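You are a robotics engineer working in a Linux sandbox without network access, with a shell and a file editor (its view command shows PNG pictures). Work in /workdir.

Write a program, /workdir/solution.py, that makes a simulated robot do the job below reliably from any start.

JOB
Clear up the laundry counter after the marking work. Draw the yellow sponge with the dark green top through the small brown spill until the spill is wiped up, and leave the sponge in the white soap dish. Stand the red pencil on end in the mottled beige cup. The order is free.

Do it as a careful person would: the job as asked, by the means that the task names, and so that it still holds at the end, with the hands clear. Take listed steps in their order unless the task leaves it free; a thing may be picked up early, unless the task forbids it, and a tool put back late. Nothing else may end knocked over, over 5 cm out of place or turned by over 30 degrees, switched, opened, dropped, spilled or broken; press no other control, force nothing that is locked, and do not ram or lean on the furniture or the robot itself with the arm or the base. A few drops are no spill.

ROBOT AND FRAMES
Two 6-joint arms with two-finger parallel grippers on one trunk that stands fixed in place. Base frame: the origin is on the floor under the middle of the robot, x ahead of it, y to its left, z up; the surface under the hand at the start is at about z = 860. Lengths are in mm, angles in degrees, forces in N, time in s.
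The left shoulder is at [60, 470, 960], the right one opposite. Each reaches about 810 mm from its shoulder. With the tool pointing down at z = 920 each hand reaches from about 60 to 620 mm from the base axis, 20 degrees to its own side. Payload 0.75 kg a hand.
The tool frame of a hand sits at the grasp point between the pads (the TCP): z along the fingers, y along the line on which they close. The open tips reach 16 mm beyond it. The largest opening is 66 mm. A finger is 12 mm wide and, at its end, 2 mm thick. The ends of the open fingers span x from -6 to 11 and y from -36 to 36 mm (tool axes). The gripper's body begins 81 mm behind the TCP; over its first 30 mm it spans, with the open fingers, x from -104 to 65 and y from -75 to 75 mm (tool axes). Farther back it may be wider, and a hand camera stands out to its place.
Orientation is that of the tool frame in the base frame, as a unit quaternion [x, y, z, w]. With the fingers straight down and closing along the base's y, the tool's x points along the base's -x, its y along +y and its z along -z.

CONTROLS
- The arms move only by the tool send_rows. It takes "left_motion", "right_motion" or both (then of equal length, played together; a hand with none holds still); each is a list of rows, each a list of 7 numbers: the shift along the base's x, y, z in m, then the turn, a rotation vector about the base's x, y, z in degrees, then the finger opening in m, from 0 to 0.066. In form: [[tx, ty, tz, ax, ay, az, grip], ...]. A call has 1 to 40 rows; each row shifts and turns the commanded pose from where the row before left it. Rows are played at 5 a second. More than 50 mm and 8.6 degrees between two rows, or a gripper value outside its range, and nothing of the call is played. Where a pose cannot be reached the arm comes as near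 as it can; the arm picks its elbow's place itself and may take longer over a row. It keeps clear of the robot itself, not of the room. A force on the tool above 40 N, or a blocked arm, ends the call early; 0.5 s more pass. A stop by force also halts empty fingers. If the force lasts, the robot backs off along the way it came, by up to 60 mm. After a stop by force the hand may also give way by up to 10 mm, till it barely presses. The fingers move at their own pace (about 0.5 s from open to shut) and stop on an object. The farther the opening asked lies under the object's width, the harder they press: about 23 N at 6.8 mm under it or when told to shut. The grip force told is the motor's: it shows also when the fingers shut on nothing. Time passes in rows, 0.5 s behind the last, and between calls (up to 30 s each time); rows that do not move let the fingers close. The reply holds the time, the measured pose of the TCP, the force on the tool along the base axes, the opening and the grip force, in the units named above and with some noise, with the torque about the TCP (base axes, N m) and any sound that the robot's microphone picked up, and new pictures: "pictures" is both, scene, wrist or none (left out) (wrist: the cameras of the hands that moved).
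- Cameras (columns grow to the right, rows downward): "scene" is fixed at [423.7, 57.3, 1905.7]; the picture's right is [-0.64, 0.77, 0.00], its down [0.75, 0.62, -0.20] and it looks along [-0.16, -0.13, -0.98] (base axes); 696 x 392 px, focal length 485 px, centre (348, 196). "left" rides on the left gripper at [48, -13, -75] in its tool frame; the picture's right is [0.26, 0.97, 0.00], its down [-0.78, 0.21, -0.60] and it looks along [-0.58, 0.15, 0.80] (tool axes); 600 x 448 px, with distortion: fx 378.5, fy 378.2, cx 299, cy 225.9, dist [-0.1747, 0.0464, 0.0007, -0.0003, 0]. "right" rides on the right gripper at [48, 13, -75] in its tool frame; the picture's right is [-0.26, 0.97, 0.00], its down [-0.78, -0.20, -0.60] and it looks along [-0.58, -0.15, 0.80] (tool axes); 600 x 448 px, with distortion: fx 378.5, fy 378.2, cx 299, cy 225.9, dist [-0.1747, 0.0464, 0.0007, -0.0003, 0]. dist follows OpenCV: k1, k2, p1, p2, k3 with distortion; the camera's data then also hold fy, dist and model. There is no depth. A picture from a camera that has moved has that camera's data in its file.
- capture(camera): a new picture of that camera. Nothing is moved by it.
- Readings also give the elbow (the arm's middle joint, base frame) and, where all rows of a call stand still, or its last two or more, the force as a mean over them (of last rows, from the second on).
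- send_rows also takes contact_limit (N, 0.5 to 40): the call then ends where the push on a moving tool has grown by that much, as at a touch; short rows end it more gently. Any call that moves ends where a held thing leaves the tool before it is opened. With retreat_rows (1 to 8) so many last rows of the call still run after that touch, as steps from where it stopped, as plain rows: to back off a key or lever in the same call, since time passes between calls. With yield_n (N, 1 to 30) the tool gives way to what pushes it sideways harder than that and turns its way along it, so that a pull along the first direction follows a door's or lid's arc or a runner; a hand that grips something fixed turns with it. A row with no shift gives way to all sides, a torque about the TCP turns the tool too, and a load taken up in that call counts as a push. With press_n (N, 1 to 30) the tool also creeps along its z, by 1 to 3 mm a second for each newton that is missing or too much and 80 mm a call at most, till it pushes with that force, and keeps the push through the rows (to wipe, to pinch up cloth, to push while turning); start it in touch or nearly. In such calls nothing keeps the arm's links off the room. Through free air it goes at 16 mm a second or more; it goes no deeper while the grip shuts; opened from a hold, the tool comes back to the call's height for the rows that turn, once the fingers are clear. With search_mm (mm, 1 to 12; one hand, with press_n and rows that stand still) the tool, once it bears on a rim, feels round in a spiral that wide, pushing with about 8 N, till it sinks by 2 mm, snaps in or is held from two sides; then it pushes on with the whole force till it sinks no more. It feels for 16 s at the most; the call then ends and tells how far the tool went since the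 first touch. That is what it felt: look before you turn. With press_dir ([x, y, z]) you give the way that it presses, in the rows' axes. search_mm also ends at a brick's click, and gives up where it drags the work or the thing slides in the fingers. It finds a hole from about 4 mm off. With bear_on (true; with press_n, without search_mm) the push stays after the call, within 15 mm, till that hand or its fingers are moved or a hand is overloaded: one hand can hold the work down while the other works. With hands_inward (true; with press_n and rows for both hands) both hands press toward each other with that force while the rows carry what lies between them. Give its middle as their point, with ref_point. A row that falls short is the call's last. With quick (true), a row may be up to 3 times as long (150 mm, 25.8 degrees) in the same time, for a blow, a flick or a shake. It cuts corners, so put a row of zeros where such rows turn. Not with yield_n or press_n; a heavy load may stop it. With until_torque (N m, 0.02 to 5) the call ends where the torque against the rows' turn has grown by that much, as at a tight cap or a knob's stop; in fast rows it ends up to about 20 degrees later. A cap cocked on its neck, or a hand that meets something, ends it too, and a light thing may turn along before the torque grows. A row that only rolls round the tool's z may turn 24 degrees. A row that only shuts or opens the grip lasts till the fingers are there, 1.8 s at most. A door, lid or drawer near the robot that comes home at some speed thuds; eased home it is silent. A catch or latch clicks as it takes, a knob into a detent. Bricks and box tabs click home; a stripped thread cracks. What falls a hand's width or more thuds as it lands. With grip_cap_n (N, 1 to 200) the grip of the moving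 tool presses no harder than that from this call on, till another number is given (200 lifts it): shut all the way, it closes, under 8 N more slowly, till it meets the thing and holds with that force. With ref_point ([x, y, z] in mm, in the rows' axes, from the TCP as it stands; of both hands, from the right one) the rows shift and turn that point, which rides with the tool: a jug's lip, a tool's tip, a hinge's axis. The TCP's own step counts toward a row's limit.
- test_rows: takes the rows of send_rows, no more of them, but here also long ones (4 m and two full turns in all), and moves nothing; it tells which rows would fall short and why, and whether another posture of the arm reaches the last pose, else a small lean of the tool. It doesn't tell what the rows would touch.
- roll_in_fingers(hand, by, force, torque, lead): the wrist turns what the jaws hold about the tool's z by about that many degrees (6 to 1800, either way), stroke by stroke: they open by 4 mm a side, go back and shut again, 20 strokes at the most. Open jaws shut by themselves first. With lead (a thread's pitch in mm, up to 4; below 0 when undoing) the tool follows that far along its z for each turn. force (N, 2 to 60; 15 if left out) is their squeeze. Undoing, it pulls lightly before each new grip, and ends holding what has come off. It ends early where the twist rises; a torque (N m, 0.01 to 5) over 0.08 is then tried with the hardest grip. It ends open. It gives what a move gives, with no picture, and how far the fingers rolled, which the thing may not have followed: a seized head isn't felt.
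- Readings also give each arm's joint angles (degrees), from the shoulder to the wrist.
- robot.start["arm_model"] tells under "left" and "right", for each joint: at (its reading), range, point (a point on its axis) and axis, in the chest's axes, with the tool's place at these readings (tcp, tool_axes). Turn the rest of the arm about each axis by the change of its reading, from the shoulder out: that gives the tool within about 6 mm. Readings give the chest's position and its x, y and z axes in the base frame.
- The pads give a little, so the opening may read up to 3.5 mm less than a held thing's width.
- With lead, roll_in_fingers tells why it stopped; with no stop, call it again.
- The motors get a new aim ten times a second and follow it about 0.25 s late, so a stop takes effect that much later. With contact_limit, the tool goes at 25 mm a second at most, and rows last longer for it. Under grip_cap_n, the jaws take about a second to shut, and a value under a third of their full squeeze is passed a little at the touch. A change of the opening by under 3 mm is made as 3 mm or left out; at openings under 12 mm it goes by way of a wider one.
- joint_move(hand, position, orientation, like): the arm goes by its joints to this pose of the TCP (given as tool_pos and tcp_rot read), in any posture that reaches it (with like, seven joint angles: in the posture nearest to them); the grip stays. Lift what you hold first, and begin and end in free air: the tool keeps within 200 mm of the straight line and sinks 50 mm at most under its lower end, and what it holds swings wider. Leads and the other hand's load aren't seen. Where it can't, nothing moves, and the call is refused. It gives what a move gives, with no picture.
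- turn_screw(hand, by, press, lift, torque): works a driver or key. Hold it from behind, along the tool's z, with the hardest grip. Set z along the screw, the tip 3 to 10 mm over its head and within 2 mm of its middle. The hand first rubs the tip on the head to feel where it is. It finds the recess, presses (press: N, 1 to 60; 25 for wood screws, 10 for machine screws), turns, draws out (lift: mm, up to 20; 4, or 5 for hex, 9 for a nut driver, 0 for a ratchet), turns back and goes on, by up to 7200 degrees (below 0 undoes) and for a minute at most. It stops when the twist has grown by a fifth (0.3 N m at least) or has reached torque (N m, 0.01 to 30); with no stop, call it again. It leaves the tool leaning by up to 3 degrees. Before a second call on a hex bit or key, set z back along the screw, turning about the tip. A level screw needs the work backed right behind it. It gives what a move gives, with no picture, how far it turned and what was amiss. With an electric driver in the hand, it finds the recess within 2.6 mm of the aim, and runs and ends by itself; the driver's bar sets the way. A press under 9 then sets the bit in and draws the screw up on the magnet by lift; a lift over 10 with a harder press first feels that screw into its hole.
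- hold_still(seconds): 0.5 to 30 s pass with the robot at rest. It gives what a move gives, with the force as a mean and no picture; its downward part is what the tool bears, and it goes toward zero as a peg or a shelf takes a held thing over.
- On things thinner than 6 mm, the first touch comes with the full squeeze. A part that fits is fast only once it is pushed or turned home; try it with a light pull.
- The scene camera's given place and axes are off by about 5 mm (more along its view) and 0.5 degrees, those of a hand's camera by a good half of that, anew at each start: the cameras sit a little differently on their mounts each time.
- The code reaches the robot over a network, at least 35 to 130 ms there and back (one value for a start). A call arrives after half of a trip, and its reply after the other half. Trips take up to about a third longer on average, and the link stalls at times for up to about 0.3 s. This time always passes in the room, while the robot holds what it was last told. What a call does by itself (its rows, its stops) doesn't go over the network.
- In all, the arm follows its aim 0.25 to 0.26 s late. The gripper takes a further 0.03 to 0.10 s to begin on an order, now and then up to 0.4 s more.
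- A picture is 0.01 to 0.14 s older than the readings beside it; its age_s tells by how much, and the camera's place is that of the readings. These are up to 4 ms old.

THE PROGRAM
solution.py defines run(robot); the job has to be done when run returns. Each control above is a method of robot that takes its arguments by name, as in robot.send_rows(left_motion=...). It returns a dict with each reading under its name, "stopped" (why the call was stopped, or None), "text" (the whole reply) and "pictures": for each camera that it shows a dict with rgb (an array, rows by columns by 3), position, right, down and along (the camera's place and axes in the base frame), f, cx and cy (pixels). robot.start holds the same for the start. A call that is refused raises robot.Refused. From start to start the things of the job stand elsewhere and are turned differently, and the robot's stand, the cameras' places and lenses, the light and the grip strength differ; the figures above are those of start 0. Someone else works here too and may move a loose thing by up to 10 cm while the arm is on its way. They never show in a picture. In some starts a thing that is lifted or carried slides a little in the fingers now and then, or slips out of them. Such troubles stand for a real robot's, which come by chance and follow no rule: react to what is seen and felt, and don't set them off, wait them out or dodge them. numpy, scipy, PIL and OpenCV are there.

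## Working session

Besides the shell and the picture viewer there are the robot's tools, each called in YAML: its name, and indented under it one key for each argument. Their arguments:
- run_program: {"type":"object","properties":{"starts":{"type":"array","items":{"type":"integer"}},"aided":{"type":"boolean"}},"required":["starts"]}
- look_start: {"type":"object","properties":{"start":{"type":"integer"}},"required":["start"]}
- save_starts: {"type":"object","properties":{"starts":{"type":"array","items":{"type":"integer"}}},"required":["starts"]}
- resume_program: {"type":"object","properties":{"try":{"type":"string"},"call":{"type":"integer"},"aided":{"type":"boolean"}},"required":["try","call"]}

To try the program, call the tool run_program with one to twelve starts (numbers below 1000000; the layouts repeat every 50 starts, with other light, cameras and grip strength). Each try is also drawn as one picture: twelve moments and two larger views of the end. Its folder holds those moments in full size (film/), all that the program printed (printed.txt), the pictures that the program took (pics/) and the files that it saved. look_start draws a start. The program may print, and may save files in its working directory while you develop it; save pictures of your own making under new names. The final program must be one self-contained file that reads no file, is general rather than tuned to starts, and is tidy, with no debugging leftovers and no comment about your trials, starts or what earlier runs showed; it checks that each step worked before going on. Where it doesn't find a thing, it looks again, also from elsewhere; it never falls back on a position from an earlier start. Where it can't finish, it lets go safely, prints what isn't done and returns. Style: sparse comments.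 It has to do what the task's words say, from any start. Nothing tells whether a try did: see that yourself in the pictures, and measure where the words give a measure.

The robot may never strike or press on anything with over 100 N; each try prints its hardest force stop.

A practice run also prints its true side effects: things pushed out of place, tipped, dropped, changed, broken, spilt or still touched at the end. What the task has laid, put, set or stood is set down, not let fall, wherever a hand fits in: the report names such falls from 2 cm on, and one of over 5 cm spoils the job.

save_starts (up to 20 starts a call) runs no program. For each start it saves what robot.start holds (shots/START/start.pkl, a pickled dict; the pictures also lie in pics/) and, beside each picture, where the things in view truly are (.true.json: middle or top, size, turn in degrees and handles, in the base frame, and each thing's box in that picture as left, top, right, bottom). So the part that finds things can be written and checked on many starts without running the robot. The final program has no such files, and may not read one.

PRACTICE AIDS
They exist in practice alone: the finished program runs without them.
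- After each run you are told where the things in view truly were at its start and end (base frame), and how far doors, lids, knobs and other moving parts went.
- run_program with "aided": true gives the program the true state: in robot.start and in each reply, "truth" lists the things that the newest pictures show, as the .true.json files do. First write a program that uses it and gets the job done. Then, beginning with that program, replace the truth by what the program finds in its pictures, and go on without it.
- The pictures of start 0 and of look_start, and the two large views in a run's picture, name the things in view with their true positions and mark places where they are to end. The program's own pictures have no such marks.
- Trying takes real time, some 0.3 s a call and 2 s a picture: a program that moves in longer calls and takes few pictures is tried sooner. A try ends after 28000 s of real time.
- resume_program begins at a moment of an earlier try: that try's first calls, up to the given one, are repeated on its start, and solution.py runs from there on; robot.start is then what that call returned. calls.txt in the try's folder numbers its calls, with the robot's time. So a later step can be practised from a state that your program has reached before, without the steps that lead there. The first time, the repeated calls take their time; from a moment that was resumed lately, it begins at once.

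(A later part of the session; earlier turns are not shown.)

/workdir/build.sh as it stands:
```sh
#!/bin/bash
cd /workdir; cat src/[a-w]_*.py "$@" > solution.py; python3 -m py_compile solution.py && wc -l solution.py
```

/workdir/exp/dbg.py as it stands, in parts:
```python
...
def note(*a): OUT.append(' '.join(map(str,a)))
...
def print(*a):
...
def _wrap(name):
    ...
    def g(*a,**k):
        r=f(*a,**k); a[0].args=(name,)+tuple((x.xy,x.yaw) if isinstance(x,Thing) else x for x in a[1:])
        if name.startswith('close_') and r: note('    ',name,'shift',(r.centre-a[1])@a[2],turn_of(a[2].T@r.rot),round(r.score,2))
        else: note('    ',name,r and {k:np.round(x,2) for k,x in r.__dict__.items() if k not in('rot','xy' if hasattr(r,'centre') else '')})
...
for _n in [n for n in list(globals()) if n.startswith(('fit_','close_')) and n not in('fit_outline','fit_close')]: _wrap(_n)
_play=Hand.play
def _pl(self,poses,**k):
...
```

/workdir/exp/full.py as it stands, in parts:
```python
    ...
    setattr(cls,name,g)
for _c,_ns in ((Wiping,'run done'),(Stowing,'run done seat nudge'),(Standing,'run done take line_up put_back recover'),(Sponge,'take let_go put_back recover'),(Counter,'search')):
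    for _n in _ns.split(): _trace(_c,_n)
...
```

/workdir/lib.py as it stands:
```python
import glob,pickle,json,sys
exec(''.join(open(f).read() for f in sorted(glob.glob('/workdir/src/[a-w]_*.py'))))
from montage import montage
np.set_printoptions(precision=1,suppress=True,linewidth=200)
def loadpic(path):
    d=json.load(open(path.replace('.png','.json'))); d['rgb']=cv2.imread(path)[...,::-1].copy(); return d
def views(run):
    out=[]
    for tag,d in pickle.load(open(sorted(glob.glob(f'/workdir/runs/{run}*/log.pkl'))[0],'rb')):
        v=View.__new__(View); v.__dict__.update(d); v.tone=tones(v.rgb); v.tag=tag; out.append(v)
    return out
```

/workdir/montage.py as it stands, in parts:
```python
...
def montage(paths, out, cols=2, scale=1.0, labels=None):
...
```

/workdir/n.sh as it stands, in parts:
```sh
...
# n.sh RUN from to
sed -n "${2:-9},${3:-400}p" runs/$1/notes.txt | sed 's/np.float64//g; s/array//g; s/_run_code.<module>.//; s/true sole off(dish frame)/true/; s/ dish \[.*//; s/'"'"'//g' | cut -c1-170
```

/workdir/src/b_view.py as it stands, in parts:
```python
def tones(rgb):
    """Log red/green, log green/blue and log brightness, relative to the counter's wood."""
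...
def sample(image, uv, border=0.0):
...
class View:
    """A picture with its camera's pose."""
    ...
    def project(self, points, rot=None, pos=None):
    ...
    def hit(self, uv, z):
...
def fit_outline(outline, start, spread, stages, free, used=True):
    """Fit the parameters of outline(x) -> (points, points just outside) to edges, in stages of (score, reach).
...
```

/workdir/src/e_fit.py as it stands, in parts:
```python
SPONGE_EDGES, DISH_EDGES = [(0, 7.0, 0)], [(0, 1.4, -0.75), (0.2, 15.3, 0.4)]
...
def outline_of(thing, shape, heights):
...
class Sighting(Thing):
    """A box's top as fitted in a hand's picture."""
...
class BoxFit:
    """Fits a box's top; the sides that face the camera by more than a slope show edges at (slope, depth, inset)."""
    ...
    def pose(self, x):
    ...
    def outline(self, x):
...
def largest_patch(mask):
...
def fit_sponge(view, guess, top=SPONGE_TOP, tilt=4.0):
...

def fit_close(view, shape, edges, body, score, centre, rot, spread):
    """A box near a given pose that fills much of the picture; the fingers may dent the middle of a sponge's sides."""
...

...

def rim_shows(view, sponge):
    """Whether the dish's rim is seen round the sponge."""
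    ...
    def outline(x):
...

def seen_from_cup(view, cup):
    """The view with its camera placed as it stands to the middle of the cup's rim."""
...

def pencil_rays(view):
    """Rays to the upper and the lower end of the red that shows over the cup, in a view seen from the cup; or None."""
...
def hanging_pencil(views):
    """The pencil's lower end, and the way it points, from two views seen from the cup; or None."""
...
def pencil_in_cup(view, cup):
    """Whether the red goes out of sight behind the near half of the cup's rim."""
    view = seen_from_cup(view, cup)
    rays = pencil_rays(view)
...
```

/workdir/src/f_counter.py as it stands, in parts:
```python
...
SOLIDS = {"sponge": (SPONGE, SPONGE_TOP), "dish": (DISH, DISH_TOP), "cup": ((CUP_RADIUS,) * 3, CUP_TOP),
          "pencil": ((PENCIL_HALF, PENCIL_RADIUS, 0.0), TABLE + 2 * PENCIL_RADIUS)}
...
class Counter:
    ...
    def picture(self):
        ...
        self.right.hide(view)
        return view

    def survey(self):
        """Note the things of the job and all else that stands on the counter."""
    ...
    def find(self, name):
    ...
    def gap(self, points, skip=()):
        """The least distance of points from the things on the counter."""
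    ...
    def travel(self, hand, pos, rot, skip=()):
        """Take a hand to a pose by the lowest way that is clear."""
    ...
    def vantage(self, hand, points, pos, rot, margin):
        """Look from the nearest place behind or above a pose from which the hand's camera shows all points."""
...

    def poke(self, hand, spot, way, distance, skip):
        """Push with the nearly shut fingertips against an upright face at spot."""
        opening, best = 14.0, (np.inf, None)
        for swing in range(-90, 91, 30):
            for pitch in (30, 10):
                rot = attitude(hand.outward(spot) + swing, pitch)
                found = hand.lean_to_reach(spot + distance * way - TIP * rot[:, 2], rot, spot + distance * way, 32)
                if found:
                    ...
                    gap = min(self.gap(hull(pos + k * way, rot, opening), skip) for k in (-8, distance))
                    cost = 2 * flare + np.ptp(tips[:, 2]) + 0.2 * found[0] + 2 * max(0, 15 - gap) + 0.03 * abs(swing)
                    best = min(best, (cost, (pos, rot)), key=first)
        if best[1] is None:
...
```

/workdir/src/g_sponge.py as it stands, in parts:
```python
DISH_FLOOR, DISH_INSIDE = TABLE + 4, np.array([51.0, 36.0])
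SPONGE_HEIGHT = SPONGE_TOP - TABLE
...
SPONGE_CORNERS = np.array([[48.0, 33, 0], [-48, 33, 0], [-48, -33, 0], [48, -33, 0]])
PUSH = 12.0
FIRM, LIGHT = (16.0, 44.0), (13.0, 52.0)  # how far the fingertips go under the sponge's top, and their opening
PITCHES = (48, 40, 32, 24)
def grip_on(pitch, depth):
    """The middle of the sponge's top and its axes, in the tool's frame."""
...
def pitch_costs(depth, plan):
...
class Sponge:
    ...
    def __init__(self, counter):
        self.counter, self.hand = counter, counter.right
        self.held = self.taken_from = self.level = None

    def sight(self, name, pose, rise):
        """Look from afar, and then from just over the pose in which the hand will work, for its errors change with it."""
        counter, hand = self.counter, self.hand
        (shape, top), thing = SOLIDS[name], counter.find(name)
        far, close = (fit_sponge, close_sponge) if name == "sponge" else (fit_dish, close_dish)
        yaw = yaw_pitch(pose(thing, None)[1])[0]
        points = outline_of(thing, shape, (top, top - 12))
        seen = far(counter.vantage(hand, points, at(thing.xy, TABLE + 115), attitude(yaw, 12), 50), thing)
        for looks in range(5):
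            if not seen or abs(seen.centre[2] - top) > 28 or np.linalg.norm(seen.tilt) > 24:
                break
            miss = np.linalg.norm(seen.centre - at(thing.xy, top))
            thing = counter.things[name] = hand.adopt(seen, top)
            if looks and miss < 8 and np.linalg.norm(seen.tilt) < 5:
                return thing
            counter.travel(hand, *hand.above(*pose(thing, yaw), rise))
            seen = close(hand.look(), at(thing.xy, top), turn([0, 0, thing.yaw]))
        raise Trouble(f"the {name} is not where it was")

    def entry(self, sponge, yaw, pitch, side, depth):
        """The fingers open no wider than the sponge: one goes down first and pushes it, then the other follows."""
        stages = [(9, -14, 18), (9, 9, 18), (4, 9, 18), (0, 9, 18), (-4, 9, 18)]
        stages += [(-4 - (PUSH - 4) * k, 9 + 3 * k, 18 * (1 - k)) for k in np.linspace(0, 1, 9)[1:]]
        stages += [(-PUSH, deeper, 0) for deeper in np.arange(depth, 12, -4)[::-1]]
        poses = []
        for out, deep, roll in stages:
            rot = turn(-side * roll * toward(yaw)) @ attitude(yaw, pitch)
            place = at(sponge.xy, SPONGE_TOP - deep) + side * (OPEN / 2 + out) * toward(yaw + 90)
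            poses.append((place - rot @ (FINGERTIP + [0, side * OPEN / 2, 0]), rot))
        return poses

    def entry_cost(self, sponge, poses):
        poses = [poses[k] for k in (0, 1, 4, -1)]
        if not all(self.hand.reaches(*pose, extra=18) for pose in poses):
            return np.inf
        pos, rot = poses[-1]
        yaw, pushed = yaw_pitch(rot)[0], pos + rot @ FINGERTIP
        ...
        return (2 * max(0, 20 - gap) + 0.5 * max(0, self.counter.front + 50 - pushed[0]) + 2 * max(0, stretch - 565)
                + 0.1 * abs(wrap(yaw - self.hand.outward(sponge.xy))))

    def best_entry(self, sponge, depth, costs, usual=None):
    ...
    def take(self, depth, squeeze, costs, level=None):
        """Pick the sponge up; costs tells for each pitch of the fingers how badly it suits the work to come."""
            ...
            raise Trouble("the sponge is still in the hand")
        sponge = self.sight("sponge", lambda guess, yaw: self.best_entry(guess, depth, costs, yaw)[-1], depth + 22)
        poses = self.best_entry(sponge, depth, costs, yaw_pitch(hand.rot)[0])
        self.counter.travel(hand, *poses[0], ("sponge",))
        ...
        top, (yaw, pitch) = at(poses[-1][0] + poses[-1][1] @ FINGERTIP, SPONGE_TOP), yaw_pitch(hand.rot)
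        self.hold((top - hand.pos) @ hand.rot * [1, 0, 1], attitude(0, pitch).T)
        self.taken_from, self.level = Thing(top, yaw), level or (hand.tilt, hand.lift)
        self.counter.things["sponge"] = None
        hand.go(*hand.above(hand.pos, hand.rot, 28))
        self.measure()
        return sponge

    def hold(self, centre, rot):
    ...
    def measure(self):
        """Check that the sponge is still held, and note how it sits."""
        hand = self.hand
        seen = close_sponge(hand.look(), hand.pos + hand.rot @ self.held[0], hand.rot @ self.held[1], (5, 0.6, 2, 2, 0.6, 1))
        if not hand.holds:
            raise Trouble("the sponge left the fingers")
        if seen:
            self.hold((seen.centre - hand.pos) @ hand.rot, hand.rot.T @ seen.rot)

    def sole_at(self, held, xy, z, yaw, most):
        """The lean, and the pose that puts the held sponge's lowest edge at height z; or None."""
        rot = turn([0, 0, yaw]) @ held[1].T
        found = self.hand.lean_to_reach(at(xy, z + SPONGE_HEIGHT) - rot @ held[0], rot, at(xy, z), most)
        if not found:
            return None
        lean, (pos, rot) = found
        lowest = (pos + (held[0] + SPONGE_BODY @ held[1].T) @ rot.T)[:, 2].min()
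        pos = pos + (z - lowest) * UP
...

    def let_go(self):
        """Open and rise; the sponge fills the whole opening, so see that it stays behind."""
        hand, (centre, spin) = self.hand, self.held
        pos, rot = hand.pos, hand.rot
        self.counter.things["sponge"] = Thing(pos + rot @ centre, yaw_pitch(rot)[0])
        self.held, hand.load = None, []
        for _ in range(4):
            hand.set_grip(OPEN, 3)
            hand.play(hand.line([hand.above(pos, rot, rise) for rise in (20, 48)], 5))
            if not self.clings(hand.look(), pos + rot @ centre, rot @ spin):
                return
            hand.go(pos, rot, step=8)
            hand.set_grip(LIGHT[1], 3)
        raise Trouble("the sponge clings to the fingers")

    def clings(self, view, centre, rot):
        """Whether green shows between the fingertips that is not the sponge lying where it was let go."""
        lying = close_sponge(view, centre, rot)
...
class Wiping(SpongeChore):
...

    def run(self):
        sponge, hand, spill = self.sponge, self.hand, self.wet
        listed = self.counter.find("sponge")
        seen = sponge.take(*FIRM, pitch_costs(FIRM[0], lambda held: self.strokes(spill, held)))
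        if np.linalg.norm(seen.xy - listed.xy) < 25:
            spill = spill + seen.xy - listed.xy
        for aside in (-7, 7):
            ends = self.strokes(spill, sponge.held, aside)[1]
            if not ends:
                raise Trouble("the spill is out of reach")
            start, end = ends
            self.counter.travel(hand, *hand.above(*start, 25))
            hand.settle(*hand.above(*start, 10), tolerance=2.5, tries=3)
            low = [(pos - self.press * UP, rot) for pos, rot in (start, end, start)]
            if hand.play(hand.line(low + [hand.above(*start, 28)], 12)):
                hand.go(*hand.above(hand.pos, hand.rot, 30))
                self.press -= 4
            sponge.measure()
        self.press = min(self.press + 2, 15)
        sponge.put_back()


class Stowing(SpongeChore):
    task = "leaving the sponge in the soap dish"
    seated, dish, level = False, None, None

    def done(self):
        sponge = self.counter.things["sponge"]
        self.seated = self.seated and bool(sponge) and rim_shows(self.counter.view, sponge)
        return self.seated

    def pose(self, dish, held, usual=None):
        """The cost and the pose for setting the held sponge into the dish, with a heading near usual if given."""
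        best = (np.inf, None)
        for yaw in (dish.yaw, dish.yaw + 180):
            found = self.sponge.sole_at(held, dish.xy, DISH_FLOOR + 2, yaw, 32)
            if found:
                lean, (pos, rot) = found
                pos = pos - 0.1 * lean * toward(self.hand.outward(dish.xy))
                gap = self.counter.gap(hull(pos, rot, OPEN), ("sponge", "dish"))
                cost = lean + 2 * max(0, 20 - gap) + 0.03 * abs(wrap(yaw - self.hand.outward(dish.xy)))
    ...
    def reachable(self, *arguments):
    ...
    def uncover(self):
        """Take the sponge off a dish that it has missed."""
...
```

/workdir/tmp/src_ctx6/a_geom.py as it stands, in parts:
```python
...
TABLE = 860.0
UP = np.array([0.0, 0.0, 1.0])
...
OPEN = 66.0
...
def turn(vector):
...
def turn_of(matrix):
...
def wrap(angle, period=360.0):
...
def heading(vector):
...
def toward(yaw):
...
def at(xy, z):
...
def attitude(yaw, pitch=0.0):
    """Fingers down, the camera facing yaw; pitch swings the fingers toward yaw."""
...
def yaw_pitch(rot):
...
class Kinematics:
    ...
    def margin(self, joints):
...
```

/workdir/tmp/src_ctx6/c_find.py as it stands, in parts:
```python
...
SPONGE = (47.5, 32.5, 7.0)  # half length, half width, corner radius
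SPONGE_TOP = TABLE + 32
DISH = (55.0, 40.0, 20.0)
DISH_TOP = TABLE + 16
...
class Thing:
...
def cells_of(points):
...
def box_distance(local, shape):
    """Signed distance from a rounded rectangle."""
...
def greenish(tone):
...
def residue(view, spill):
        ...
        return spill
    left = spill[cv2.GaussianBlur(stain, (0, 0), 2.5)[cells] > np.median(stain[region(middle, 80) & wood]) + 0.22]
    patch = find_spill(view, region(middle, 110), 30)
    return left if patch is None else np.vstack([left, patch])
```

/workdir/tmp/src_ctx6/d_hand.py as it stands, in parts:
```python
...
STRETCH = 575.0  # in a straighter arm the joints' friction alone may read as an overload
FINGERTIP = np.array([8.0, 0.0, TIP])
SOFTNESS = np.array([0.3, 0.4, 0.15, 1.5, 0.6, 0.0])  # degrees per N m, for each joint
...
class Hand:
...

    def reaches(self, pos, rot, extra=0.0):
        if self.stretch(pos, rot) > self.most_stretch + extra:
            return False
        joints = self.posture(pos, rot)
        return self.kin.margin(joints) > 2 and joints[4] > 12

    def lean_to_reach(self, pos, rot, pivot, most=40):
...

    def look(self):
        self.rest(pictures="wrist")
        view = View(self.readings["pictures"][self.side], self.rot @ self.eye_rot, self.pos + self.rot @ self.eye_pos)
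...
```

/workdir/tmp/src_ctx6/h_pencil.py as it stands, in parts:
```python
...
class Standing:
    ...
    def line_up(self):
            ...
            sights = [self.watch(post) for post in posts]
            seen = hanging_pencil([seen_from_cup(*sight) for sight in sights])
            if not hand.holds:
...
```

```bash
cd /workdir && python - <<'E'
import re
def sub(f,a,b,n=1):
    s=open(f).read(); assert s.count(a)>=1,(f,a); open(f,'w').write(s.replace(a,b) if n==0 else s.replace(a,b,n))
e='src/e_fit.py'
s=open(e).read()
a=s.index('def fit_close('); b=s.index('def rim_shows')
s=s[:a]+'''def seen_from(view, centre, rot):
    """The view with its camera placed as it stands to a thing's own axes."""
    moved = copy.copy(view)
    moved.rot, moved.pos = rot.T @ view.rot, (view.pos - centre) @ rot
    return moved


def silhouette(view, body, shape, centre, rot):
    """The filled outline of the largest patch of body at a box's expected place."""
    near, filled = np.zeros_like(body), np.zeros_like(body)
    around = outline_of(Thing((0, 0)), np.add(shape, 25), [0.0])
    cv2.fillConvexPoly(near, cv2.convexHull(np.int32(view.project(centre + around @ rot.T))), 1.0)
    patch = largest_patch(ndimage.binary_opening(body * near * view.free > 0.5, iterations=3))
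    return cv2.fillConvexPoly(filled, cv2.convexHull(np.int32(patch)), 1.0) if len(patch) else filled


def fit_close(view, shape, edges, body, score, centre, rot):
    """A box near a given pose that fills much of the picture."""
    filled = silhouette(view, body, shape, centre, rot)
    for stages in ([(filled, reach) for reach in (70, 50, 30, 15)], [(score, reach) for reach in (10, 6, 4, 3)]):
        box = BoxFit(seen_from(view, centre, rot), Thing((0, 0)), shape, 0.0, edges)
        x, share, support = fit_outline(box.outline, np.zeros(6), (10, 10, 6, 4, 4, 5), stages, view.free)
        shift, spin = box.pose(x)
        centre, rot = centre + rot @ shift, rot @ spin
    view.dbg = box.outline(x)[0]
    return Sighting(centre, rot, share) if share > 0.5 and support > 10 else None


def close_sponge(view, centre, rot):
    score = greenish(view.tone)
    return fit_close(view, SPONGE, SPONGE_EDGES, score, score, centre, rot)


def close_dish(view, centre, rot):
    return fit_close(view, DISH, DISH_EDGES, grey(view.tone), view.tone[..., 2] - view.tone[..., 1], centre, rot)


def fit_held(view, centre, rot):
    """The sponge in the fingers, which dent the middle of its sides."""
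    score, view_ = greenish(view.tone), seen_from(view, centre, rot)
    if view_.pos[2] < 22:
        return None
    filled = silhouette(view, score, SPONGE, centre, rot)
    box = BoxFit(view_, Thing((0, 0)), SPONGE, 0.0, [(0, 6.0, 0)])
    stages = [(filled, reach) for reach in (70, 50, 30, 15)] + [(score, 14), (score, 8)]
    x, share, support = fit_outline(box.outline, np.zeros(6), (4, 0.6, 2, 2, 0.6, 1), stages, view.free,
                                    np.abs(box.points[:, 0]) > 27)
    shift, spin = box.pose(x)
    view.dbg = box.outline(x)[0]
    return Sighting(centre + rot @ shift, rot @ spin, share) if share > 0.6 and support > 10 else None


def pushed_up(before, after, centre, rot):
    """How far the held sponge's edge rose in the fingers between two views, and on which side, in its own axes."""
    view, now = seen_from(before, centre, rot), greenish(after.tone)
    uv = np.argwhere(before.free[::7, ::7] > 0)[:, ::-1] * 7
    spots = view.hit(uv, 0.0)
    near = box_distance(spots[:, :2], SPONGE) < 18
    spots, was = spots[near], greenish(before.tone)[uv[near, 1], uv[near, 0]]

    def misfit(move):
        uv = view.project(spots @ turn([move[1], -move[0], 0]).T + move[2] * UP)[None]
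        return np.average(np.abs(sample(now, uv) - was), weights=sample(after.free, uv) + 1e-6)

    *tilt, rise = min(itertools.product(range(-9, 10), range(-9, 10), range(7)), key=misfit)
    return rise + np.radians(np.abs(tilt)) @ SPONGE[:2], at(tilt, 0) / max(1, np.hypot(*tilt))


'''+s[b:]
a=s.index('def seen_from_cup'); b=s.index('def pencil_rays')
s=s[:a]+s[b:]
s=s.replace("view = seen_from_cup(view, cup)","view = seen_from(view, cup.centre, cup.rot)")
open(e,'w').write(s)
sub('src/h_pencil.py',"hanging_pencil([seen_from_cup(*sight) for sight in sights])","hanging_pencil([seen_from(view, cup.centre, cup.rot) for view, cup in sights])")
sub('src/d_hand.py','''    def reaches(self, pos, rot, extra=0.0):
        if self.stretch(pos, rot) > self.most_stretch + extra:
            return False
        joints = self.posture(pos, rot)
        return self.kin.margin(joints) > 2 and joints[4] > 12
''','''    def bend(self, pos, rot, extra=0.0):
        """The wrist's bend in a pose; zero where that is out of reach."""
        joints = self.posture(pos, rot) if self.stretch(pos, rot) <= self.most_stretch + extra else None
        return joints[4] if self.kin.margin(joints) > 2 else 0.0

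    def reaches(self, pos, rot):
        return self.bend(pos, rot) > LEAST_BEND
''')
sub('src/d_hand.py',"FINGERTIP = np","LEAST_BEND = 12.0\nFINGERTIP = np")
E
cat > x7.py <<'E'
from lib import *
H=[]
for r,k,d,p,w in pickle.load(open('tmp/held.pkl','rb')):
    v=View.__new__(View); v.__dict__.update(d); v.tone=tones(v.rgb); H.append((r,k,v,p,w))
for r,k,v,p,w in H:
    if w<49: continue
    c,R=FINGERTIP+attitude(0,p).T@[-3,0,13],attitude(0,p).T
    c,R=v.tool[0]+v.tool[1]@c,v.tool[1]@R
    f=fit_held(v,c,R); print(r,k,p,f and ((f.centre-c)@R,turn_of(R.T@f.rot),round(f.score,2)))
for run in ('027_start16','027_start11','027_start4'):
  for k,v in enumerate(views(run)):
    if v.tag.endswith('measure') or v.tag.endswith('seen') and k<30:
        p=40 if '16' in run else 32 if '11' in run else 32
        c,R=FINGERTIP+attitude(0,p).T@[-3,0,13],attitude(0,p).T
        c,R=v.tool[0]+v.tool[1]@c,v.tool[1]@R
        f=fit_held(v,c,R); print(run,k,p,f and ((f.centre-c)@R,turn_of(R.T@f.rot),round(f.score,2)))
E
python x7.py | sed 's/array//g; s/np.float64//'; grep -h -E "^pose|measure" runs/027_start{4,11}/notes.txt
```

```text
023_start0 17 32 (([ 3.8, -0.4,  0.2]), ([ 0. , -1.1, -3.6]), 0.95)
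023_start1 34 32 (([-2.7,  0.8, -1.2]), ([-0.6, -0.3, -0.1]), 0.98)
023_start16 24 40 (([-1.5,  0.9, -2.9]), ([-0.8, -0.3,  1.8]), 1.0)
023_start25 23 40 (([ 1.1,  0.6, -0.1]), ([-0.7, -1.3,  3.9]), 0.98)
023_start29 18 48 None
023_start37 17 40 (([ 3.4, -0.9,  0.4]), ([ 1. , -1.5, -1.1]), 0.88)
023_start4 17 24 (([ 2.6,  0.2, -2. ]), ([-0.3, -0.8, -0.9]), 0.98)
023_start7 17 32 (([1.2, 0.5, 1. ]), ([-0.5, -0.7, -0.1]), 0.96)
024_start1 27 24 (([-1.5,  0.5, -0.3]), ([-0.1, -0.5, -0.3]), 1.0)
024_start11 20 32 (([-1.6,  0.8, -2.9]), ([-1.6, -1.3, -0.5]), 0.98)
024_start13 20 32 (([-1.4,  0.6, -1.8]), ([-1.1, -0.3,  0.2]), 0.96)
024_start14 20 32 (([ 0.5, -0.1, -1.2]), ([0.5, 0.1, 2.2]), 0.94)
024_start15 20 24 (([-2.1,  0.1, -1.9]), ([ 0.2, -0.9,  0.7]), 1.03)
024_start25 20 40 (([-3.2,  0.7, -1.5]), ([-0.8, -1. ,  0.4]), 0.98)
024_start35 26 32 (([ 0.7,  0.2, -2.6]), ([-1.6, -0.1, -0.6]), 0.98)
024_start6 20 32 None
024_start8 20 32 (([ 0.1,  0.6, -0.6]), ([-1. , -1.3,  1.1]), 0.98)
025_start1 13 32 (([-0.8, -0.1, -4.3]), ([-0.5,  1.1,  3.7]), 0.94)
027_start11 14 32 (([-0.5,  0.6, -2.8]), ([-1.2,  0.2, -0.8]), 1.0)
027_start16 15 40 (([-1.3,  0.8, -0.2]), ([-1. , -0.8,  2.6]), 1.0)
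027_start24 14 48 None
027_start4 20 32 (([0.7, 0.3, 1.4]), ([ 1. , -0.5, -0.7]), 0.98)
027_start16 15 40 (([-1.3,  0.8, -0.2]), ([-1. , -0.8,  2.6]), 1.0)
027_start16 16 40 (([-1.3,  0.1, -0.7]), ([-0.2,  0.2,  1.1]), 0.98)
027_start16 19 40 (([-1.3,  0.2, -0.7]), ([-0.6,  0. ,  1.1]), 1.0)
027_start16 21 40 (([-1.4,  0.2, -0.6]), ([-0.6,  0.1,  1. ]), 0.98)
027_start16 23 40 (([-1.3,  0.1, -0.7]), ([-0.5,  0.1,  1. ]), 1.0)
027_start16 25 40 (([-2.3,  0.6,  0.9]), ([-1.5, -4.5,  0.9]), 1.0)
027_start16 27 40 (([-1.6,  0.3, -0.7]), ([-0.7, -0.5,  0.9]), 0.98)
027_start16 29 40 (([1.4, 1. , 1.9]), ([-1. ,  7.5,  0.6]), 0.98)
027_start11 14 32 (([-0.5,  0.6, -2.8]), ([-1.2,  0.2, -0.8]), 1.0)
027_start11 15 32 (([-0.6,  0.6, -2.9]), ([-1.1,  0.2, -1. ]), 0.98)
027_start11 18 32 (([-0.6,  0.5, -2.8]), ([-0.8,  0. , -0.9]), 0.98)
027_start11 20 32 (([-0.6,  0.6, -3. ]), ([-1.1,  0.3, -1. ]), 0.98)
027_start11 22 32 (([-0.6,  0.6, -2.7]), ([-0.9,  0. , -0.9]), 0.98)
027_start11 24 32 (([-1.3,  0.7, -0.2]), ([-0.8, -7.6, -0.8]), 1.0)
027_start11 26 32 (([-0.6,  0.5, -3. ]), ([-0.9, -0.7, -0.9]), 0.98)
027_start11 28 32 (([2.4, 0.8, 0.1]), ([-0.6,  7.6, -1.6]), 0.97)
027_start4 13 32 (([-10.4,   2.6, -21.7]), ([-0. , -1.3, -0.4]), 0.81)
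027_start4 20 32 (([0.7, 0.3, 1.4]), ([ 1. , -0.5, -0.7]), 0.98)
027_start4 21 32 (([0.7, 0.2, 1.4]), ([ 0.5, -0.9, -0.7]), 0.98)
027_start4 24 32 (([0.7, 0.3, 1.2]), ([ 1. , -0.8, -0.4]), 0.98)
027_start4 26 32 (([0.7, 0.2, 1.2]), ([ 1.1, -0.7, -0.3]), 0.98)
027_start4 28 32 (([0.7, 0.4, 1.3]), ([ 0.8, -0.8, -0.4]), 0.98)
13 call 28 run/take/measure right [ 385.8 -118.   925.3] [72. 32.] 50.7 0.1
20 call 50 run/take/measure right [ 400.6 -117.4  934.3] [75. 33.] 52.6 3.5
21 call 52 <module>/run/measure right [ 571.8 -138.5  935.6] [-243.   37.] 52.6 3.0
pose [ 571.7 -137.4  910. ] (-242.0804400576604, 34.6932036445859) roll -18.61483439825099
14 call 32 run/take/measure right [525.9 -99.2 928.9] [12. 32.] 51.8 2.8
15 call 34 <module>/run/measure right [ 591.4 -216.1  939.3] [-20.  33.] 51.8 3.1
pose [ 589.8 -214.7  905.8] (-19.471139558042054, 32.55431143670759) roll 1.743881604891535
```

```bash
cd /workdir && python - <<'E'
def sub(f,a,b,n=1):
    s=open(f).read(); assert s.count(a)>=1,(f,a); open(f,'w').write(s.replace(a,b) if n==0 else s.replace(a,b,n))
g='src/g_sponge.py'
s=open(g).read()
a=s.index('    def sight(self, name'); b=s.index('    def entry(self')
s=s[:a]+'''    def sight(self, name, pose, rise):
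        """Look from afar, then from just over the pose in which the hand will work, for its errors change with it.

        Returns the thing, and the first sight of it with the hand's pose and level."""
        counter, hand = self.counter, self.hand
        (shape, top), thing = SOLIDS[name], counter.find(name)
        far, close = (fit_sponge, close_sponge) if name == "sponge" else (fit_dish, close_dish)
        yaw, sights = yaw_pitch(pose(thing, None)[1])[0], []
        points = outline_of(thing, shape, (top, top - 12))
        seen = far(counter.vantage(hand, points, at(thing.xy, TABLE + 115), attitude(yaw, 12), 50), thing)
        while seen and len(sights) < 5 and abs(seen.centre[2] - top) < 28 and np.linalg.norm(seen.tilt) < 24:
            miss = np.linalg.norm(seen.centre - at(thing.xy, top))
            thing = counter.things[name] = hand.adopt(seen, top)
            sights.append((thing, (hand.pos, hand.rot), (hand.tilt, hand.lift)))
            if len(sights) > 1 and miss < 8 and np.linalg.norm(seen.tilt) < 5:
                if np.linalg.norm(thing.xy - sights[0][0].xy) > 25:
                    break
                return thing, sights[0]
            counter.travel(hand, *self.post(*hand.above(*pose(thing, yaw), rise)))
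            seen = close(hand.look(), at(thing.xy, top), turn([0, 0, thing.yaw]))
        raise Trouble(f"the {name} is not where it was")

    def post(self, pos, rot):
        """A hand that points far forward steps back to see what lies under its fingers."""
        yaw, pitch = yaw_pitch(rot)
        for back in np.arange(2 * (pitch - 40), 0, -8):
            pose = pos - back * toward(yaw), rot
            if self.hand.reaches(*pose) and self.counter.gap(hull(*pose, OPEN), ("sponge", "dish")) > 15:
                return pose
        return pos, rot

'''+s[b:]
open(g,'w').write(s)
sub(g,'''        if not all(self.hand.reaches(*pose, extra=18) for pose in poses):
            return np.inf
''','''        bend = min(self.hand.bend(*pose, extra=18) for pose in poses)
        if bend <= LEAST_BEND:
            return np.inf
''')
sub(g,'''                + 0.1 * abs(wrap(yaw - self.hand.outward(sponge.xy))))''','''                + max(0, 28 - bend) + 0.1 * abs(wrap(yaw - self.hand.outward(sponge.xy))))''')
sub(g,'''        sponge = self.sight("sponge", lambda guess, yaw: self.best_entry(guess, depth, costs, yaw)[-1], depth + 22)
''','''        sponge, (rough, *_) = self.sight(
            "sponge", lambda guess, yaw: self.best_entry(guess, depth, costs, yaw)[-1], depth + 22)
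''')
sub(g,'''        self.hold((top - hand.pos) @ hand.rot * [1, 0, 1], attitude(0, pitch).T)
''','''        self.gripped = (top - DRAG * toward(yaw) - hand.pos) @ hand.rot * [1, 0, 1], attitude(0, pitch).T
        self.hold(*self.gripped)
''')
sub(g,'''        self.measure()
        return sponge
''','''        self.measure()
        return rough
''')
sub(g,"PUSH = 12.0\n","PUSH, DRAG = 12.0, 3.0  # how far the first finger pushes the sponge aside, and how far that draws it back\n")
sub(g,"self.held = self.taken_from = self.level = None","self.held = self.gripped = self.taken_from = self.level = None")
sub(g,'''        """Check that the sponge is still held, and note how it sits."""
        hand = self.hand
        seen = close_sponge(hand.look(), hand.pos + hand.rot @ self.held[0], hand.rot @ self.held[1], (5, 0.6, 2, 2, 0.6, 1))
        if not hand.holds:
            raise Trouble("the sponge left the fingers")
        if seen:
            self.hold((seen.centre - hand.pos) @ hand.rot, hand.rot.T @ seen.rot)
''','''        """Check that the sponge is still held, and note how it sits."""
        hand, view = self.hand, self.look()
        seen = fit_held(view, *self.placed(self.gripped))
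        if seen:
            self.hold((seen.centre - hand.pos) @ hand.rot, hand.rot.T @ seen.rot)
        return view

    def look(self):
        view = self.hand.look()
        if not self.hand.holds:
            raise Trouble("the sponge left the fingers")
        return view

    def placed(self, held):
        return self.hand.pos + self.hand.rot @ held[0], self.hand.rot @ held[1]
''')
sub(g,"        return view\n\n    def look","\n    def look")
s=open(g).read()
a=s.index('    def let_go(self'); b=s.index('    def clings(self')
s=s[:a]+'''    def let_go(self):
        """Open and rise; the sponge fills the whole opening, so see that it stays behind."""
        hand, held, (centre, spin) = self.hand, self.held, self.placed(self.held)
        pos, rot = hand.pos, hand.rot
        for _ in range(3):
            self.held, hand.load = None, []
            hand.set_grip(OPEN, 3)
            hand.play(hand.line([hand.above(pos, rot, rise) for rise in (20, 48)], 5))
            if not self.clings(hand.look(), centre, spin):
                self.counter.things["sponge"] = Thing(centre, heading(spin[:, 0]))
                return
            self.hold(*held)
            hand.set_grip(LIGHT[1], 3)
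            hand.go(pos, rot, step=8)
        raise Trouble("the sponge clings to the fingers")

'''+s[b:]
a=s.index('    def run(self):\n        sponge, hand = self.sponge, self.hand\n        if self.dish')
s=s[:a]+'''    def run(self):
        sponge, hand = self.sponge, self.hand
        if self.dish:
            self.uncover()
        costs = pitch_costs(LIGHT[0], lambda held: self.pose(self.counter.find("dish"), held))
        likely = grip_on(min(costs, key=costs.get), LIGHT[0])
        dish, overview = sponge.sight("dish", lambda guess, yaw: self.reachable(guess, likely, yaw), 22)
        self.dish, self.level, self.yaw = dish, (hand.tilt, hand.lift), yaw_pitch(hand.rot)[0]
        sponge.take(*LIGHT, pitch_costs(LIGHT[0], lambda held: self.pose(dish, held, self.yaw)))
        hand.tilt, hand.lift = self.level
        self.counter.travel(hand, *hand.above(*self.reachable(dish, sponge.held, self.yaw), 30))
        sponge.measure()
        self.land(*self.reachable(dish, sponge.held, self.yaw))
        sponge.let_go()
        self.seat(*overview)
        self.seated = True

    def land(self, pos, rot):
        """Lower the sponge; where the rim pushes it up in the fingers, lift it and move away from that side."""
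        sponge, hand = self.sponge, self.hand
        for tries in range(5):
            hand.settle(*hand.above(pos, rot, 15), tolerance=1.2)
            free, (centre, spin) = sponge.look(), sponge.placed(sponge.held)
            hand.go(pos, rot, step=5)
            hand.settle(pos, rot, tries=2)
            rise, side = pushed_up(free, sponge.look(), centre, spin)
            if rise < 3 + tries or not side.any():
                return
            hand.go(*hand.above(pos, rot, 15), step=8)
            pos = pos - at(4 * spin @ side, 0)
        raise Trouble("the sponge does not go into the dish")

    def seat(self, dish, post, level):
        """From where the empty dish was seen, see that the sponge lies flat in it; push it off the rim if not."""
        hand = self.hand
        for tries in range(6):
            hand.tilt, hand.lift = level
            self.counter.travel(hand, *post)
            seen = fit_sponge(hand.look(), dish, SPONGE_TOP + 8, 10.0)
            if not seen or np.linalg.norm(seen.xy - dish.xy) > 40:
                break
            self.counter.things["sponge"] = seen
            tops = seen.centre + SPONGE_CORNERS @ seen.rot.T
            if tops[:, 2].max() < DISH_FLOOR + SPONGE_HEIGHT + 6.5:
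                return
            hand.tilt, hand.lift = self.level
            self.nudge(tops - SPONGE_HEIGHT * seen.rot[:, 2] + at(self.dish.xy - dish.xy, 0), 8 + 2 * tries)
        raise Trouble("the sponge does not lie in the dish")

    def nudge(self, corners, beyond):
        dish, sides = self.dish, []
        for k in range(4):
            out = toward(dish.yaw + 90 * k)
            pair = corners[np.argsort(corners @ out)[2:]]
            over = (pair - at(dish.xy, 0)) @ out - DISH_INSIDE[k % 2]
            sides.append(((pair[:, 2] + 0.6 * np.clip(over, -4, 12)).mean(), k, out, pair, over))
        _, _, out, pair, over = max(sides)
        spot = pair.mean(0) + np.clip((over[0] - over[1]) / 12, -0.3, 0.3) * (pair[0] - pair[1])
        self.counter.poke(self.hand, at(spot, DISH_TOP + 9), -out, max(over.max(), 0) + beyond, self.yaw)
'''
s=s.replace("seated, dish, level = False, None, None","seated, dish, level, yaw = False, None, None, None")
open(g,'w').write(s)
f='src/f_counter.py'
sub(f,'''    def poke(self, hand, spot, way, distance, skip):
        """Push with the nearly shut fingertips against an upright face at spot."""
        opening, best = 14.0, (np.inf, None)
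        for swing in range(-90, 91, 30):
            for pitch in (30, 10):
                rot = attitude(hand.outward(spot) + swing, pitch)
''','''    def poke(self, hand, spot, way, distance, yaw):
        """Push with the nearly shut fingertips against the sponge's side at spot, with a heading near yaw."""
        opening, best, skip = 14.0, (np.inf, None), ("sponge", "dish")
        for swing in range(-90, 91, 30):
            for pitch in (30, 10):
                rot = attitude(yaw + swing, pitch)
''')
sub(f,"0.03 * abs(swing)\n                    best","0.06 * abs(swing)\n                    best")
sub('exp/full.py',"'run done seat nudge'","'run done land seat nudge'")
sub('exp/dbg.py',"_play=Hand.play","""_pu=pushed_up
def pushed_up(*a):
    r=_pu(*a); note('     pushed_up',round(r[0],1),r[1])
    if r[0]>=3: print('  * rim',round(r[0],1),r[1][:2])
    return r
_play=Hand.play""")
sub('exp/dbg.py',"if name.startswith('close_') and r:","if (name.startswith('close_') or name=='fit_held') and r:")
E
grep -n "seen = sponge.take" -A3 src/g_sponge.py; cat s1.py w7.py
```

```text
269:        seen = sponge.take(*FIRM, pitch_costs(FIRM[0], lambda held: self.strokes(spill, held)))
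270-        if np.linalg.norm(seen.xy - listed.xy) < 25:
271-            spill = spill + seen.xy - listed.xy
272-        for aside in (-7, 7):
from lib import *
ims=[];L=[]
for a in sys.argv[1:]:
    vs=[v for v in views(a) if v.tag=='scene']
    sp=find_spill(vs[0],region()); c=sp.mean(0); print(a,c,len(sp)*4)
    uv=vs[0].project(at(c,TABLE)).astype(int)
    for k,v in enumerate(vs):
        im=v.rgb[uv[1]-35:uv[1]+35,uv[0]-35:uv[0]+35,::-1]
        ims.append(cv2.resize(im,None,fx=4,fy=4,interpolation=cv2.INTER_NEAREST)); L.append(f'{a} {k}')
        t=sample(v.tone,v.project(np.c_[sp,np.full(len(sp),TABLE)])[None])[0]
        print('  ',k,np.percentile(t,[10,50,90],axis=0).T.round(2).tolist())
montage(ims,'tmp/m.png',4,1,L)
from lib import *
for r in sorted(sum([glob.glob(f'runs/{a}*/log.pkl') for a in sys.argv[1:]],[])):
    vs=[]
    for tag,d in pickle.load(open(r,'rb')):
        if tag=='scene':
            v=View.__new__(View); v.__dict__.update(d); v.tone=tones(v.rgb); vs.append(v)
    if vs:
        sp=find_spill(vs[0],region()); print(r[5:-8],[len(residue(v,sp)) for v in vs])
```

```bash
cd /workdir && python - <<'E'
def sub(f,a,b,n=1):
    s=open(f).read(); assert s.count(a)>=1,(f,a); open(f,'w').write(s.replace(a,b) if n==0 else s.replace(a,b,n))
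g='src/g_sponge.py'
sub(g,'''        sponge, (rough, *_) = self.sight(
            "sponge", lambda guess, yaw: self.best_entry(guess, depth, costs, yaw)[-1], depth + 22)
''','''        sponge = self.sight("sponge", lambda guess, yaw: self.best_entry(guess, depth, costs, yaw)[-1], depth + 22)[0]
''')
sub(g,"        return rough\n","        return sponge\n")
E
cat > s2.py <<'E'
from lib import *
ims=[];L=[]
for a in sys.argv[1:]:
  for r in sorted(glob.glob(f'runs/{a}*/log.pkl')):
    vs=[]
    for tag,d in pickle.load(open(r,'rb')):
        if tag=='scene':
            v=View.__new__(View); v.__dict__.update(d); v.tone=tones(v.rgb); vs.append(v)
    sp=find_spill(vs[0],region()); c=sp.mean(0)
    uv=vs[0].project(at(c,TABLE)).astype(int)
    for k in (0,1,len(vs)-1):
        v=vs[k]
        im=v.rgb[uv[1]-35:uv[1]+35,uv[0]-35:uv[0]+35,::-1]
        ims.append(cv2.resize(im,None,fx=3,fy=3,interpolation=cv2.INTER_NEAREST)); L.append(f'{r[5:-8]} {k} r{len(residue(v,sp))}')
montage(ims,'tmp/m.png',9,1,L)
E
python s2.py 023 024
```

```text
(no output)
```

View /workdir/tmp/m.png

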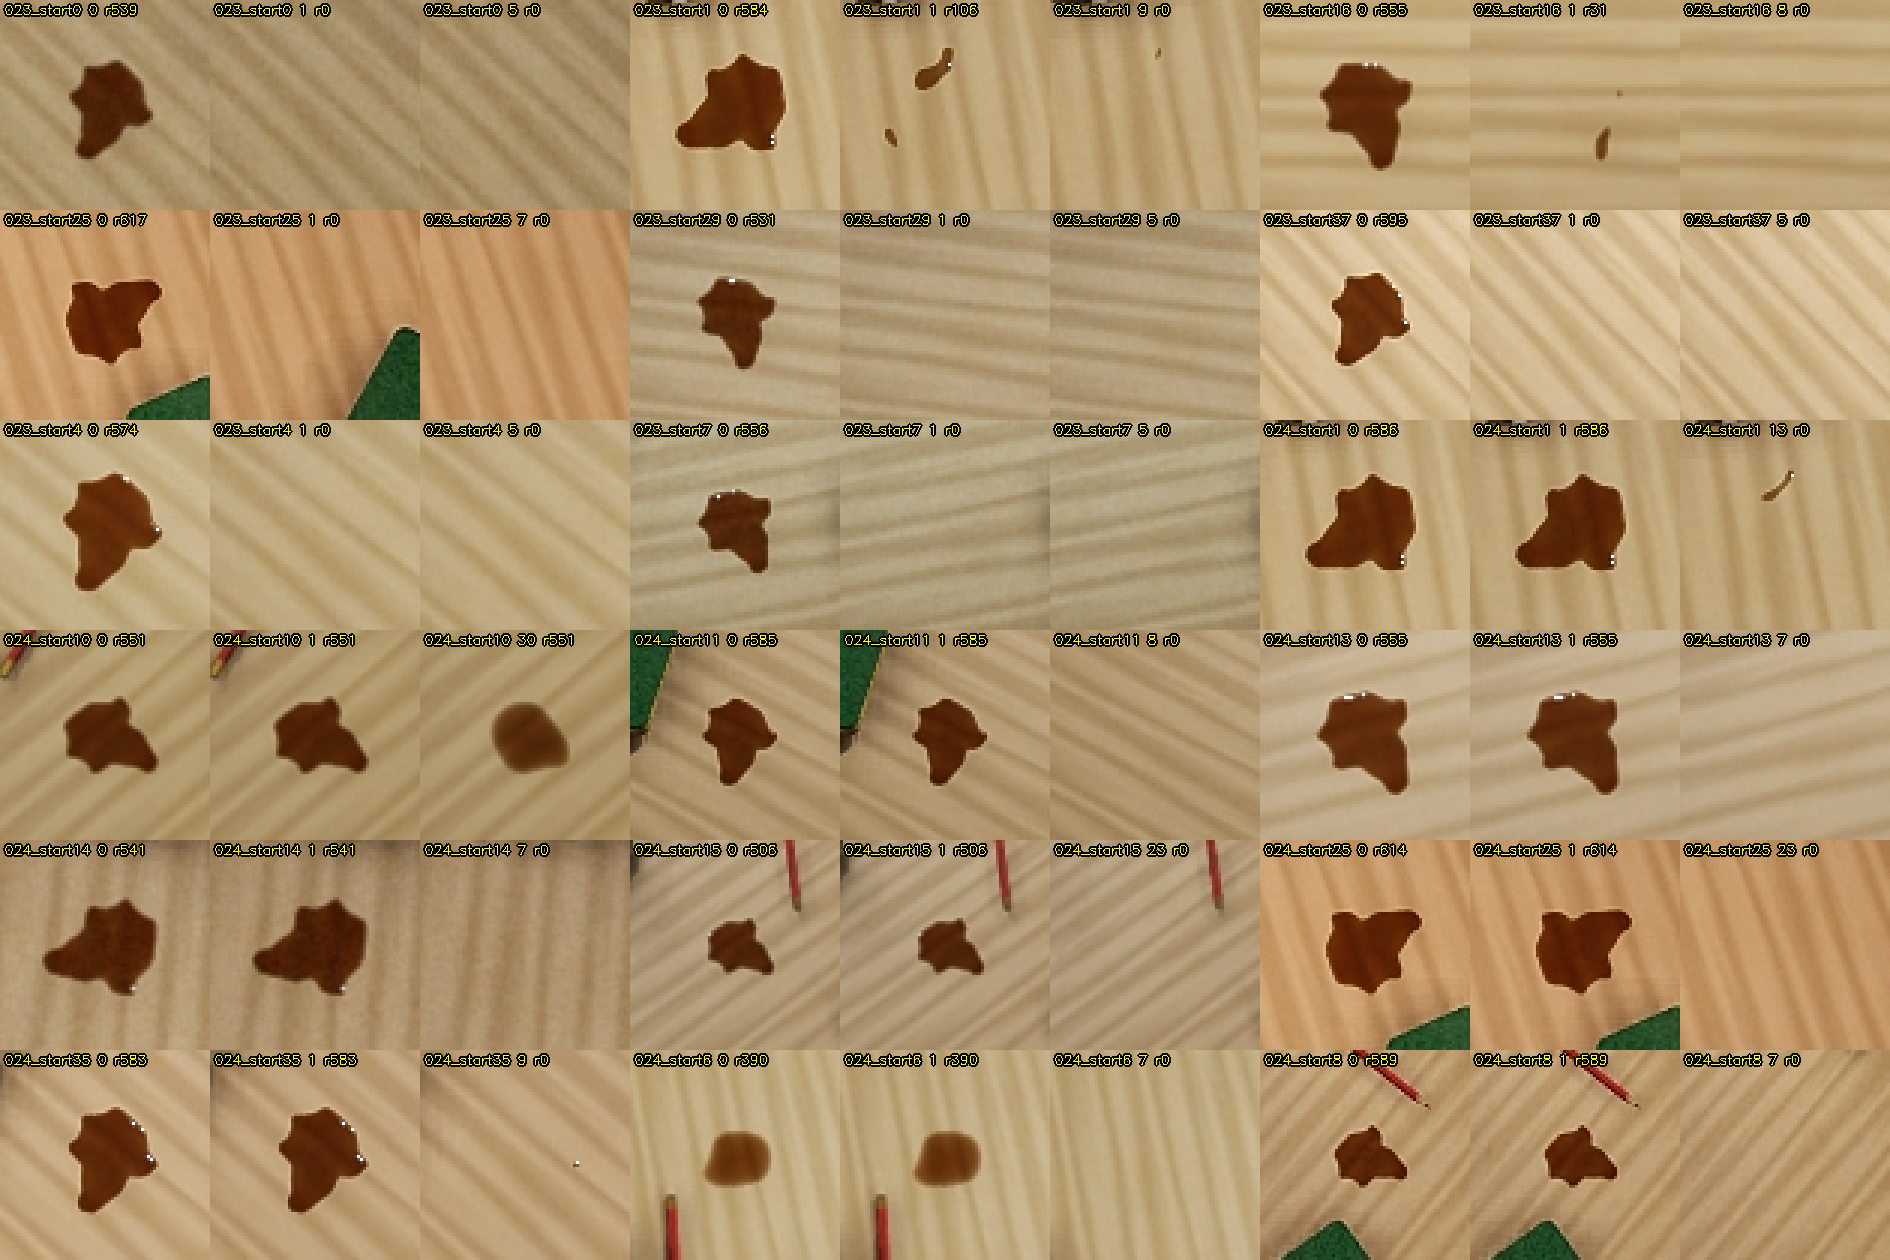

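```bash
cd /workdir && cat > s3.py <<'E'
from lib import *
for r in sorted(glob.glob('runs/02[2-4]*/log.pkl')):
    vs=[]
    for tag,d in pickle.load(open(r,'rb')):
        if tag=='scene':
            v=View.__new__(View); v.__dict__.update(d); v.tone=tones(v.rgb); vs.append(v)
    if not vs: continue
    sp=find_spill(vs[0],region()); mid=sp.mean(0); cells=cells_of(sp); out=[]
    for v in vs[1:9]:
        tone=v.tone
        stain = from_above(v, tone[..., 0] + tone[..., 1] + 0.13 * np.minimum(tone[..., 2], 0), TABLE)[0]
        wood = from_above(v, wooden(tone), TABLE)[0] > 0.5
        base=np.median(stain[region(mid, 80) & wood])
        s=cv2.GaussianBlur(stain,(0,0),1.0)[cells]-base
        out.append('%.2f/%d'%(np.sort(s)[-4],(s>0.22).sum()))
    print(r[5:-8],*out)
E
python s3.py
```

```text
022_start0 0.10/0 0.09/0 0.10/0 0.09/0 0.09/0 0.10/0 0.09/0 0.09/0
022_start24 0.09/0 0.10/0 0.11/0 0.11/0 0.11/0
022_start7 0.09/0 0.10/0 0.10/0 0.10/0 0.09/0 0.11/0 0.09/0 0.09/0
023_start0 0.09/0 0.09/0 0.09/0 0.09/0 0.10/0
023_start1 0.99/67 0.80/29 0.11/0 0.11/0 0.11/0 0.11/0 0.11/0 0.11/0
023_start16 0.67/33 0.11/0 0.11/0 0.10/0 0.10/0 0.10/0 0.11/0 0.10/0
023_start25 0.12/0 0.12/0 0.12/0 0.11/0 0.12/0 0.12/0 0.12/0
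023_start29 0.10/0 0.10/0 0.10/0 0.10/0 0.10/0
023_start37 0.11/0 0.11/0 0.11/0 0.11/0 0.11/0
023_start4 0.11/0 0.11/0 0.11/0 0.12/0 0.11/0
023_start7 0.10/0 0.10/0 0.10/0 0.10/0 0.10/0
024_start1 1.66/586 0.90/73 0.49/21 0.48/20 0.47/20 0.44/19 0.46/20 0.45/20
024_start10 1.56/551 1.54/551 1.58/551 1.57/551 1.50/551 1.49/551 1.50/551 1.57/551
024_start11 1.63/585 0.08/0 0.08/0 0.09/0 0.09/0 0.09/0 0.09/0 0.09/0
024_start13 1.51/555 0.10/0 0.10/0 0.10/0 0.10/0 0.10/0 0.10/0
024_start14 1.63/541 0.10/0 0.10/0 0.10/0 0.11/0 0.11/0 0.11/0
024_start15 1.46/506 0.09/0 0.09/0 0.08/0 0.09/0 0.08/0 0.09/0 0.08/0
024_start25 1.68/614 0.12/0 0.11/0 0.12/0 0.12/0 0.12/0 0.12/0 0.12/0
024_start35 1.63/583 0.10/0 0.10/0 0.10/0 0.10/0 0.10/0 0.10/0 0.10/0
024_start6 1.34/390 0.10/0 0.10/0 0.10/0 0.10/0 0.10/0 0.10/0
024_start8 1.77/589 0.10/0 0.10/0 0.10/0 0.11/0 0.11/0 0.10/0
```

```bash
cd /workdir && python - <<'E'
def sub(f,a,b,n=1):
    s=open(f).read(); assert s.count(a)>=1,(f,a); open(f,'w').write(s.replace(a,b) if n==0 else s.replace(a,b,n))
c='src/c_find.py'
sub(c,'''    left = spill[cv2.GaussianBlur(stain, (0, 0), 2.5)[cells] > np.median(stain[region(middle, 80) & wood]) + 0.22]
    patch = find_spill(view, region(middle, 110), 30)
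    return left if patch is None else np.vstack([left, patch])''','''    left = spill[cv2.GaussianBlur(stain, (0, 0), 1.0)[cells] > np.median(stain[region(middle, 80) & wood]) + 0.25]
    patch = find_spill(view, region(middle, 110), 30)
    left = left if patch is None else np.vstack([left, patch])
    return left if len(left) > 3 else left[:0]''')
E
./build.sh exp/dbg.py exp/full.py && python -c "import solution" && cat p1.py
```

```text
1848 solution.py
from lib import *
from tr import *
import time
class R:
    def __init__(s,d): s.start=d
def w(h,p): return np.linalg.norm(p[0]-200*p[1][:,2]-h.shoulder)
def one(s):
    d,T=load(s); C=Counter(R(d)); v=View(d['pictures']['scene']); C.left.hide(v); C.right.hide(v)
    C.view=v; v.free[:]=1
    N={'sponge':'sponge','dish':'soap dish','pencil':'eye pencil','cup':'brush cup'}
    C.things={n:f(v,region()) or Thing(T[N[n]]['centre'],T[N[n]]['yaw']) for n,f in FINDERS.items()}
    C.front=280 if T['sponge']['centre'][0]<340 or True else 330
    S=Sponge(C); W=Wiping(S); W.done(); C.glimpsed=0; t=time.time()
    costs=pitch_costs(FIRM[0],lambda held:W.strokes(C.spill,held))
    e=S.best_entry(C.things['sponge'],FIRM[0],costs); p=round(yaw_pitch(e[-1][1])[1])
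    o=f"{s:2d} wipe p{p} "
    for a in(-7,7):
        c,ends=W.strokes(C.spill,grip_on(p,FIRM[0]),a)
        o+=f"c{c:.0f} "+(' '.join(f"{yaw_pitch(q[1])[1]:.0f}/{w(C.right,q):.0f}" for q in ends) if ends else 'NONE')+' '
    St=Stowing(S); costs=pitch_costs(LIGHT[0],lambda held:St.pose(C.things['dish'],held))
    e=S.best_entry(C.things['sponge'],LIGHT[0],costs); p=round(yaw_pitch(e[-1][1])[1])
    c,q=St.pose(C.things['dish'],grip_on(p,LIGHT[0]))
    o+=f"| dish p{p} c{c:.0f} {yaw_pitch(q[1])[1]:.0f} r{np.degrees(np.arcsin(q[1][2,1])):.0f}/{w(C.right,q):.0f} "
    P=Standing(C); g=P.grasp(C.things['pencil']); o+=f"| pen {yaw_pitch(g[1])[1]:.0f} roll{np.degrees(np.arcsin(g[1][2,1])):.0f} {w(C.left,g):.0f} "
    P.held=-toward(yaw_pitch(g[1])[0])@g[1]; rim=at(C.things['cup'].xy,CUP_TOP); y,sl=P.approach(rim)
    pose=P.upright(rim,y,sl,[HOVER])[0]
    C.left.readings['left_tool_pos']=pose[0]; C.left.readings['left_tcp_rot']=Rotation.from_matrix(pose[1]).as_quat()
    try: po=P.posts(C.things['cup']); o+=f"sl{sl} posts "+' '.join(f"{np.linalg.norm(q[0]-rim):.0f}/{yaw_pitch(q[1])[1]:.0f}" for q in po)
    except Trouble as e: o+=str(e)
    return o+f' t{time.time()-t:.1f}'
if __name__=='__main__':
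    import multiprocessing as mp
    with mp.Pool(2) as P:
        for o in P.imap(one,STARTS): print(o)
```

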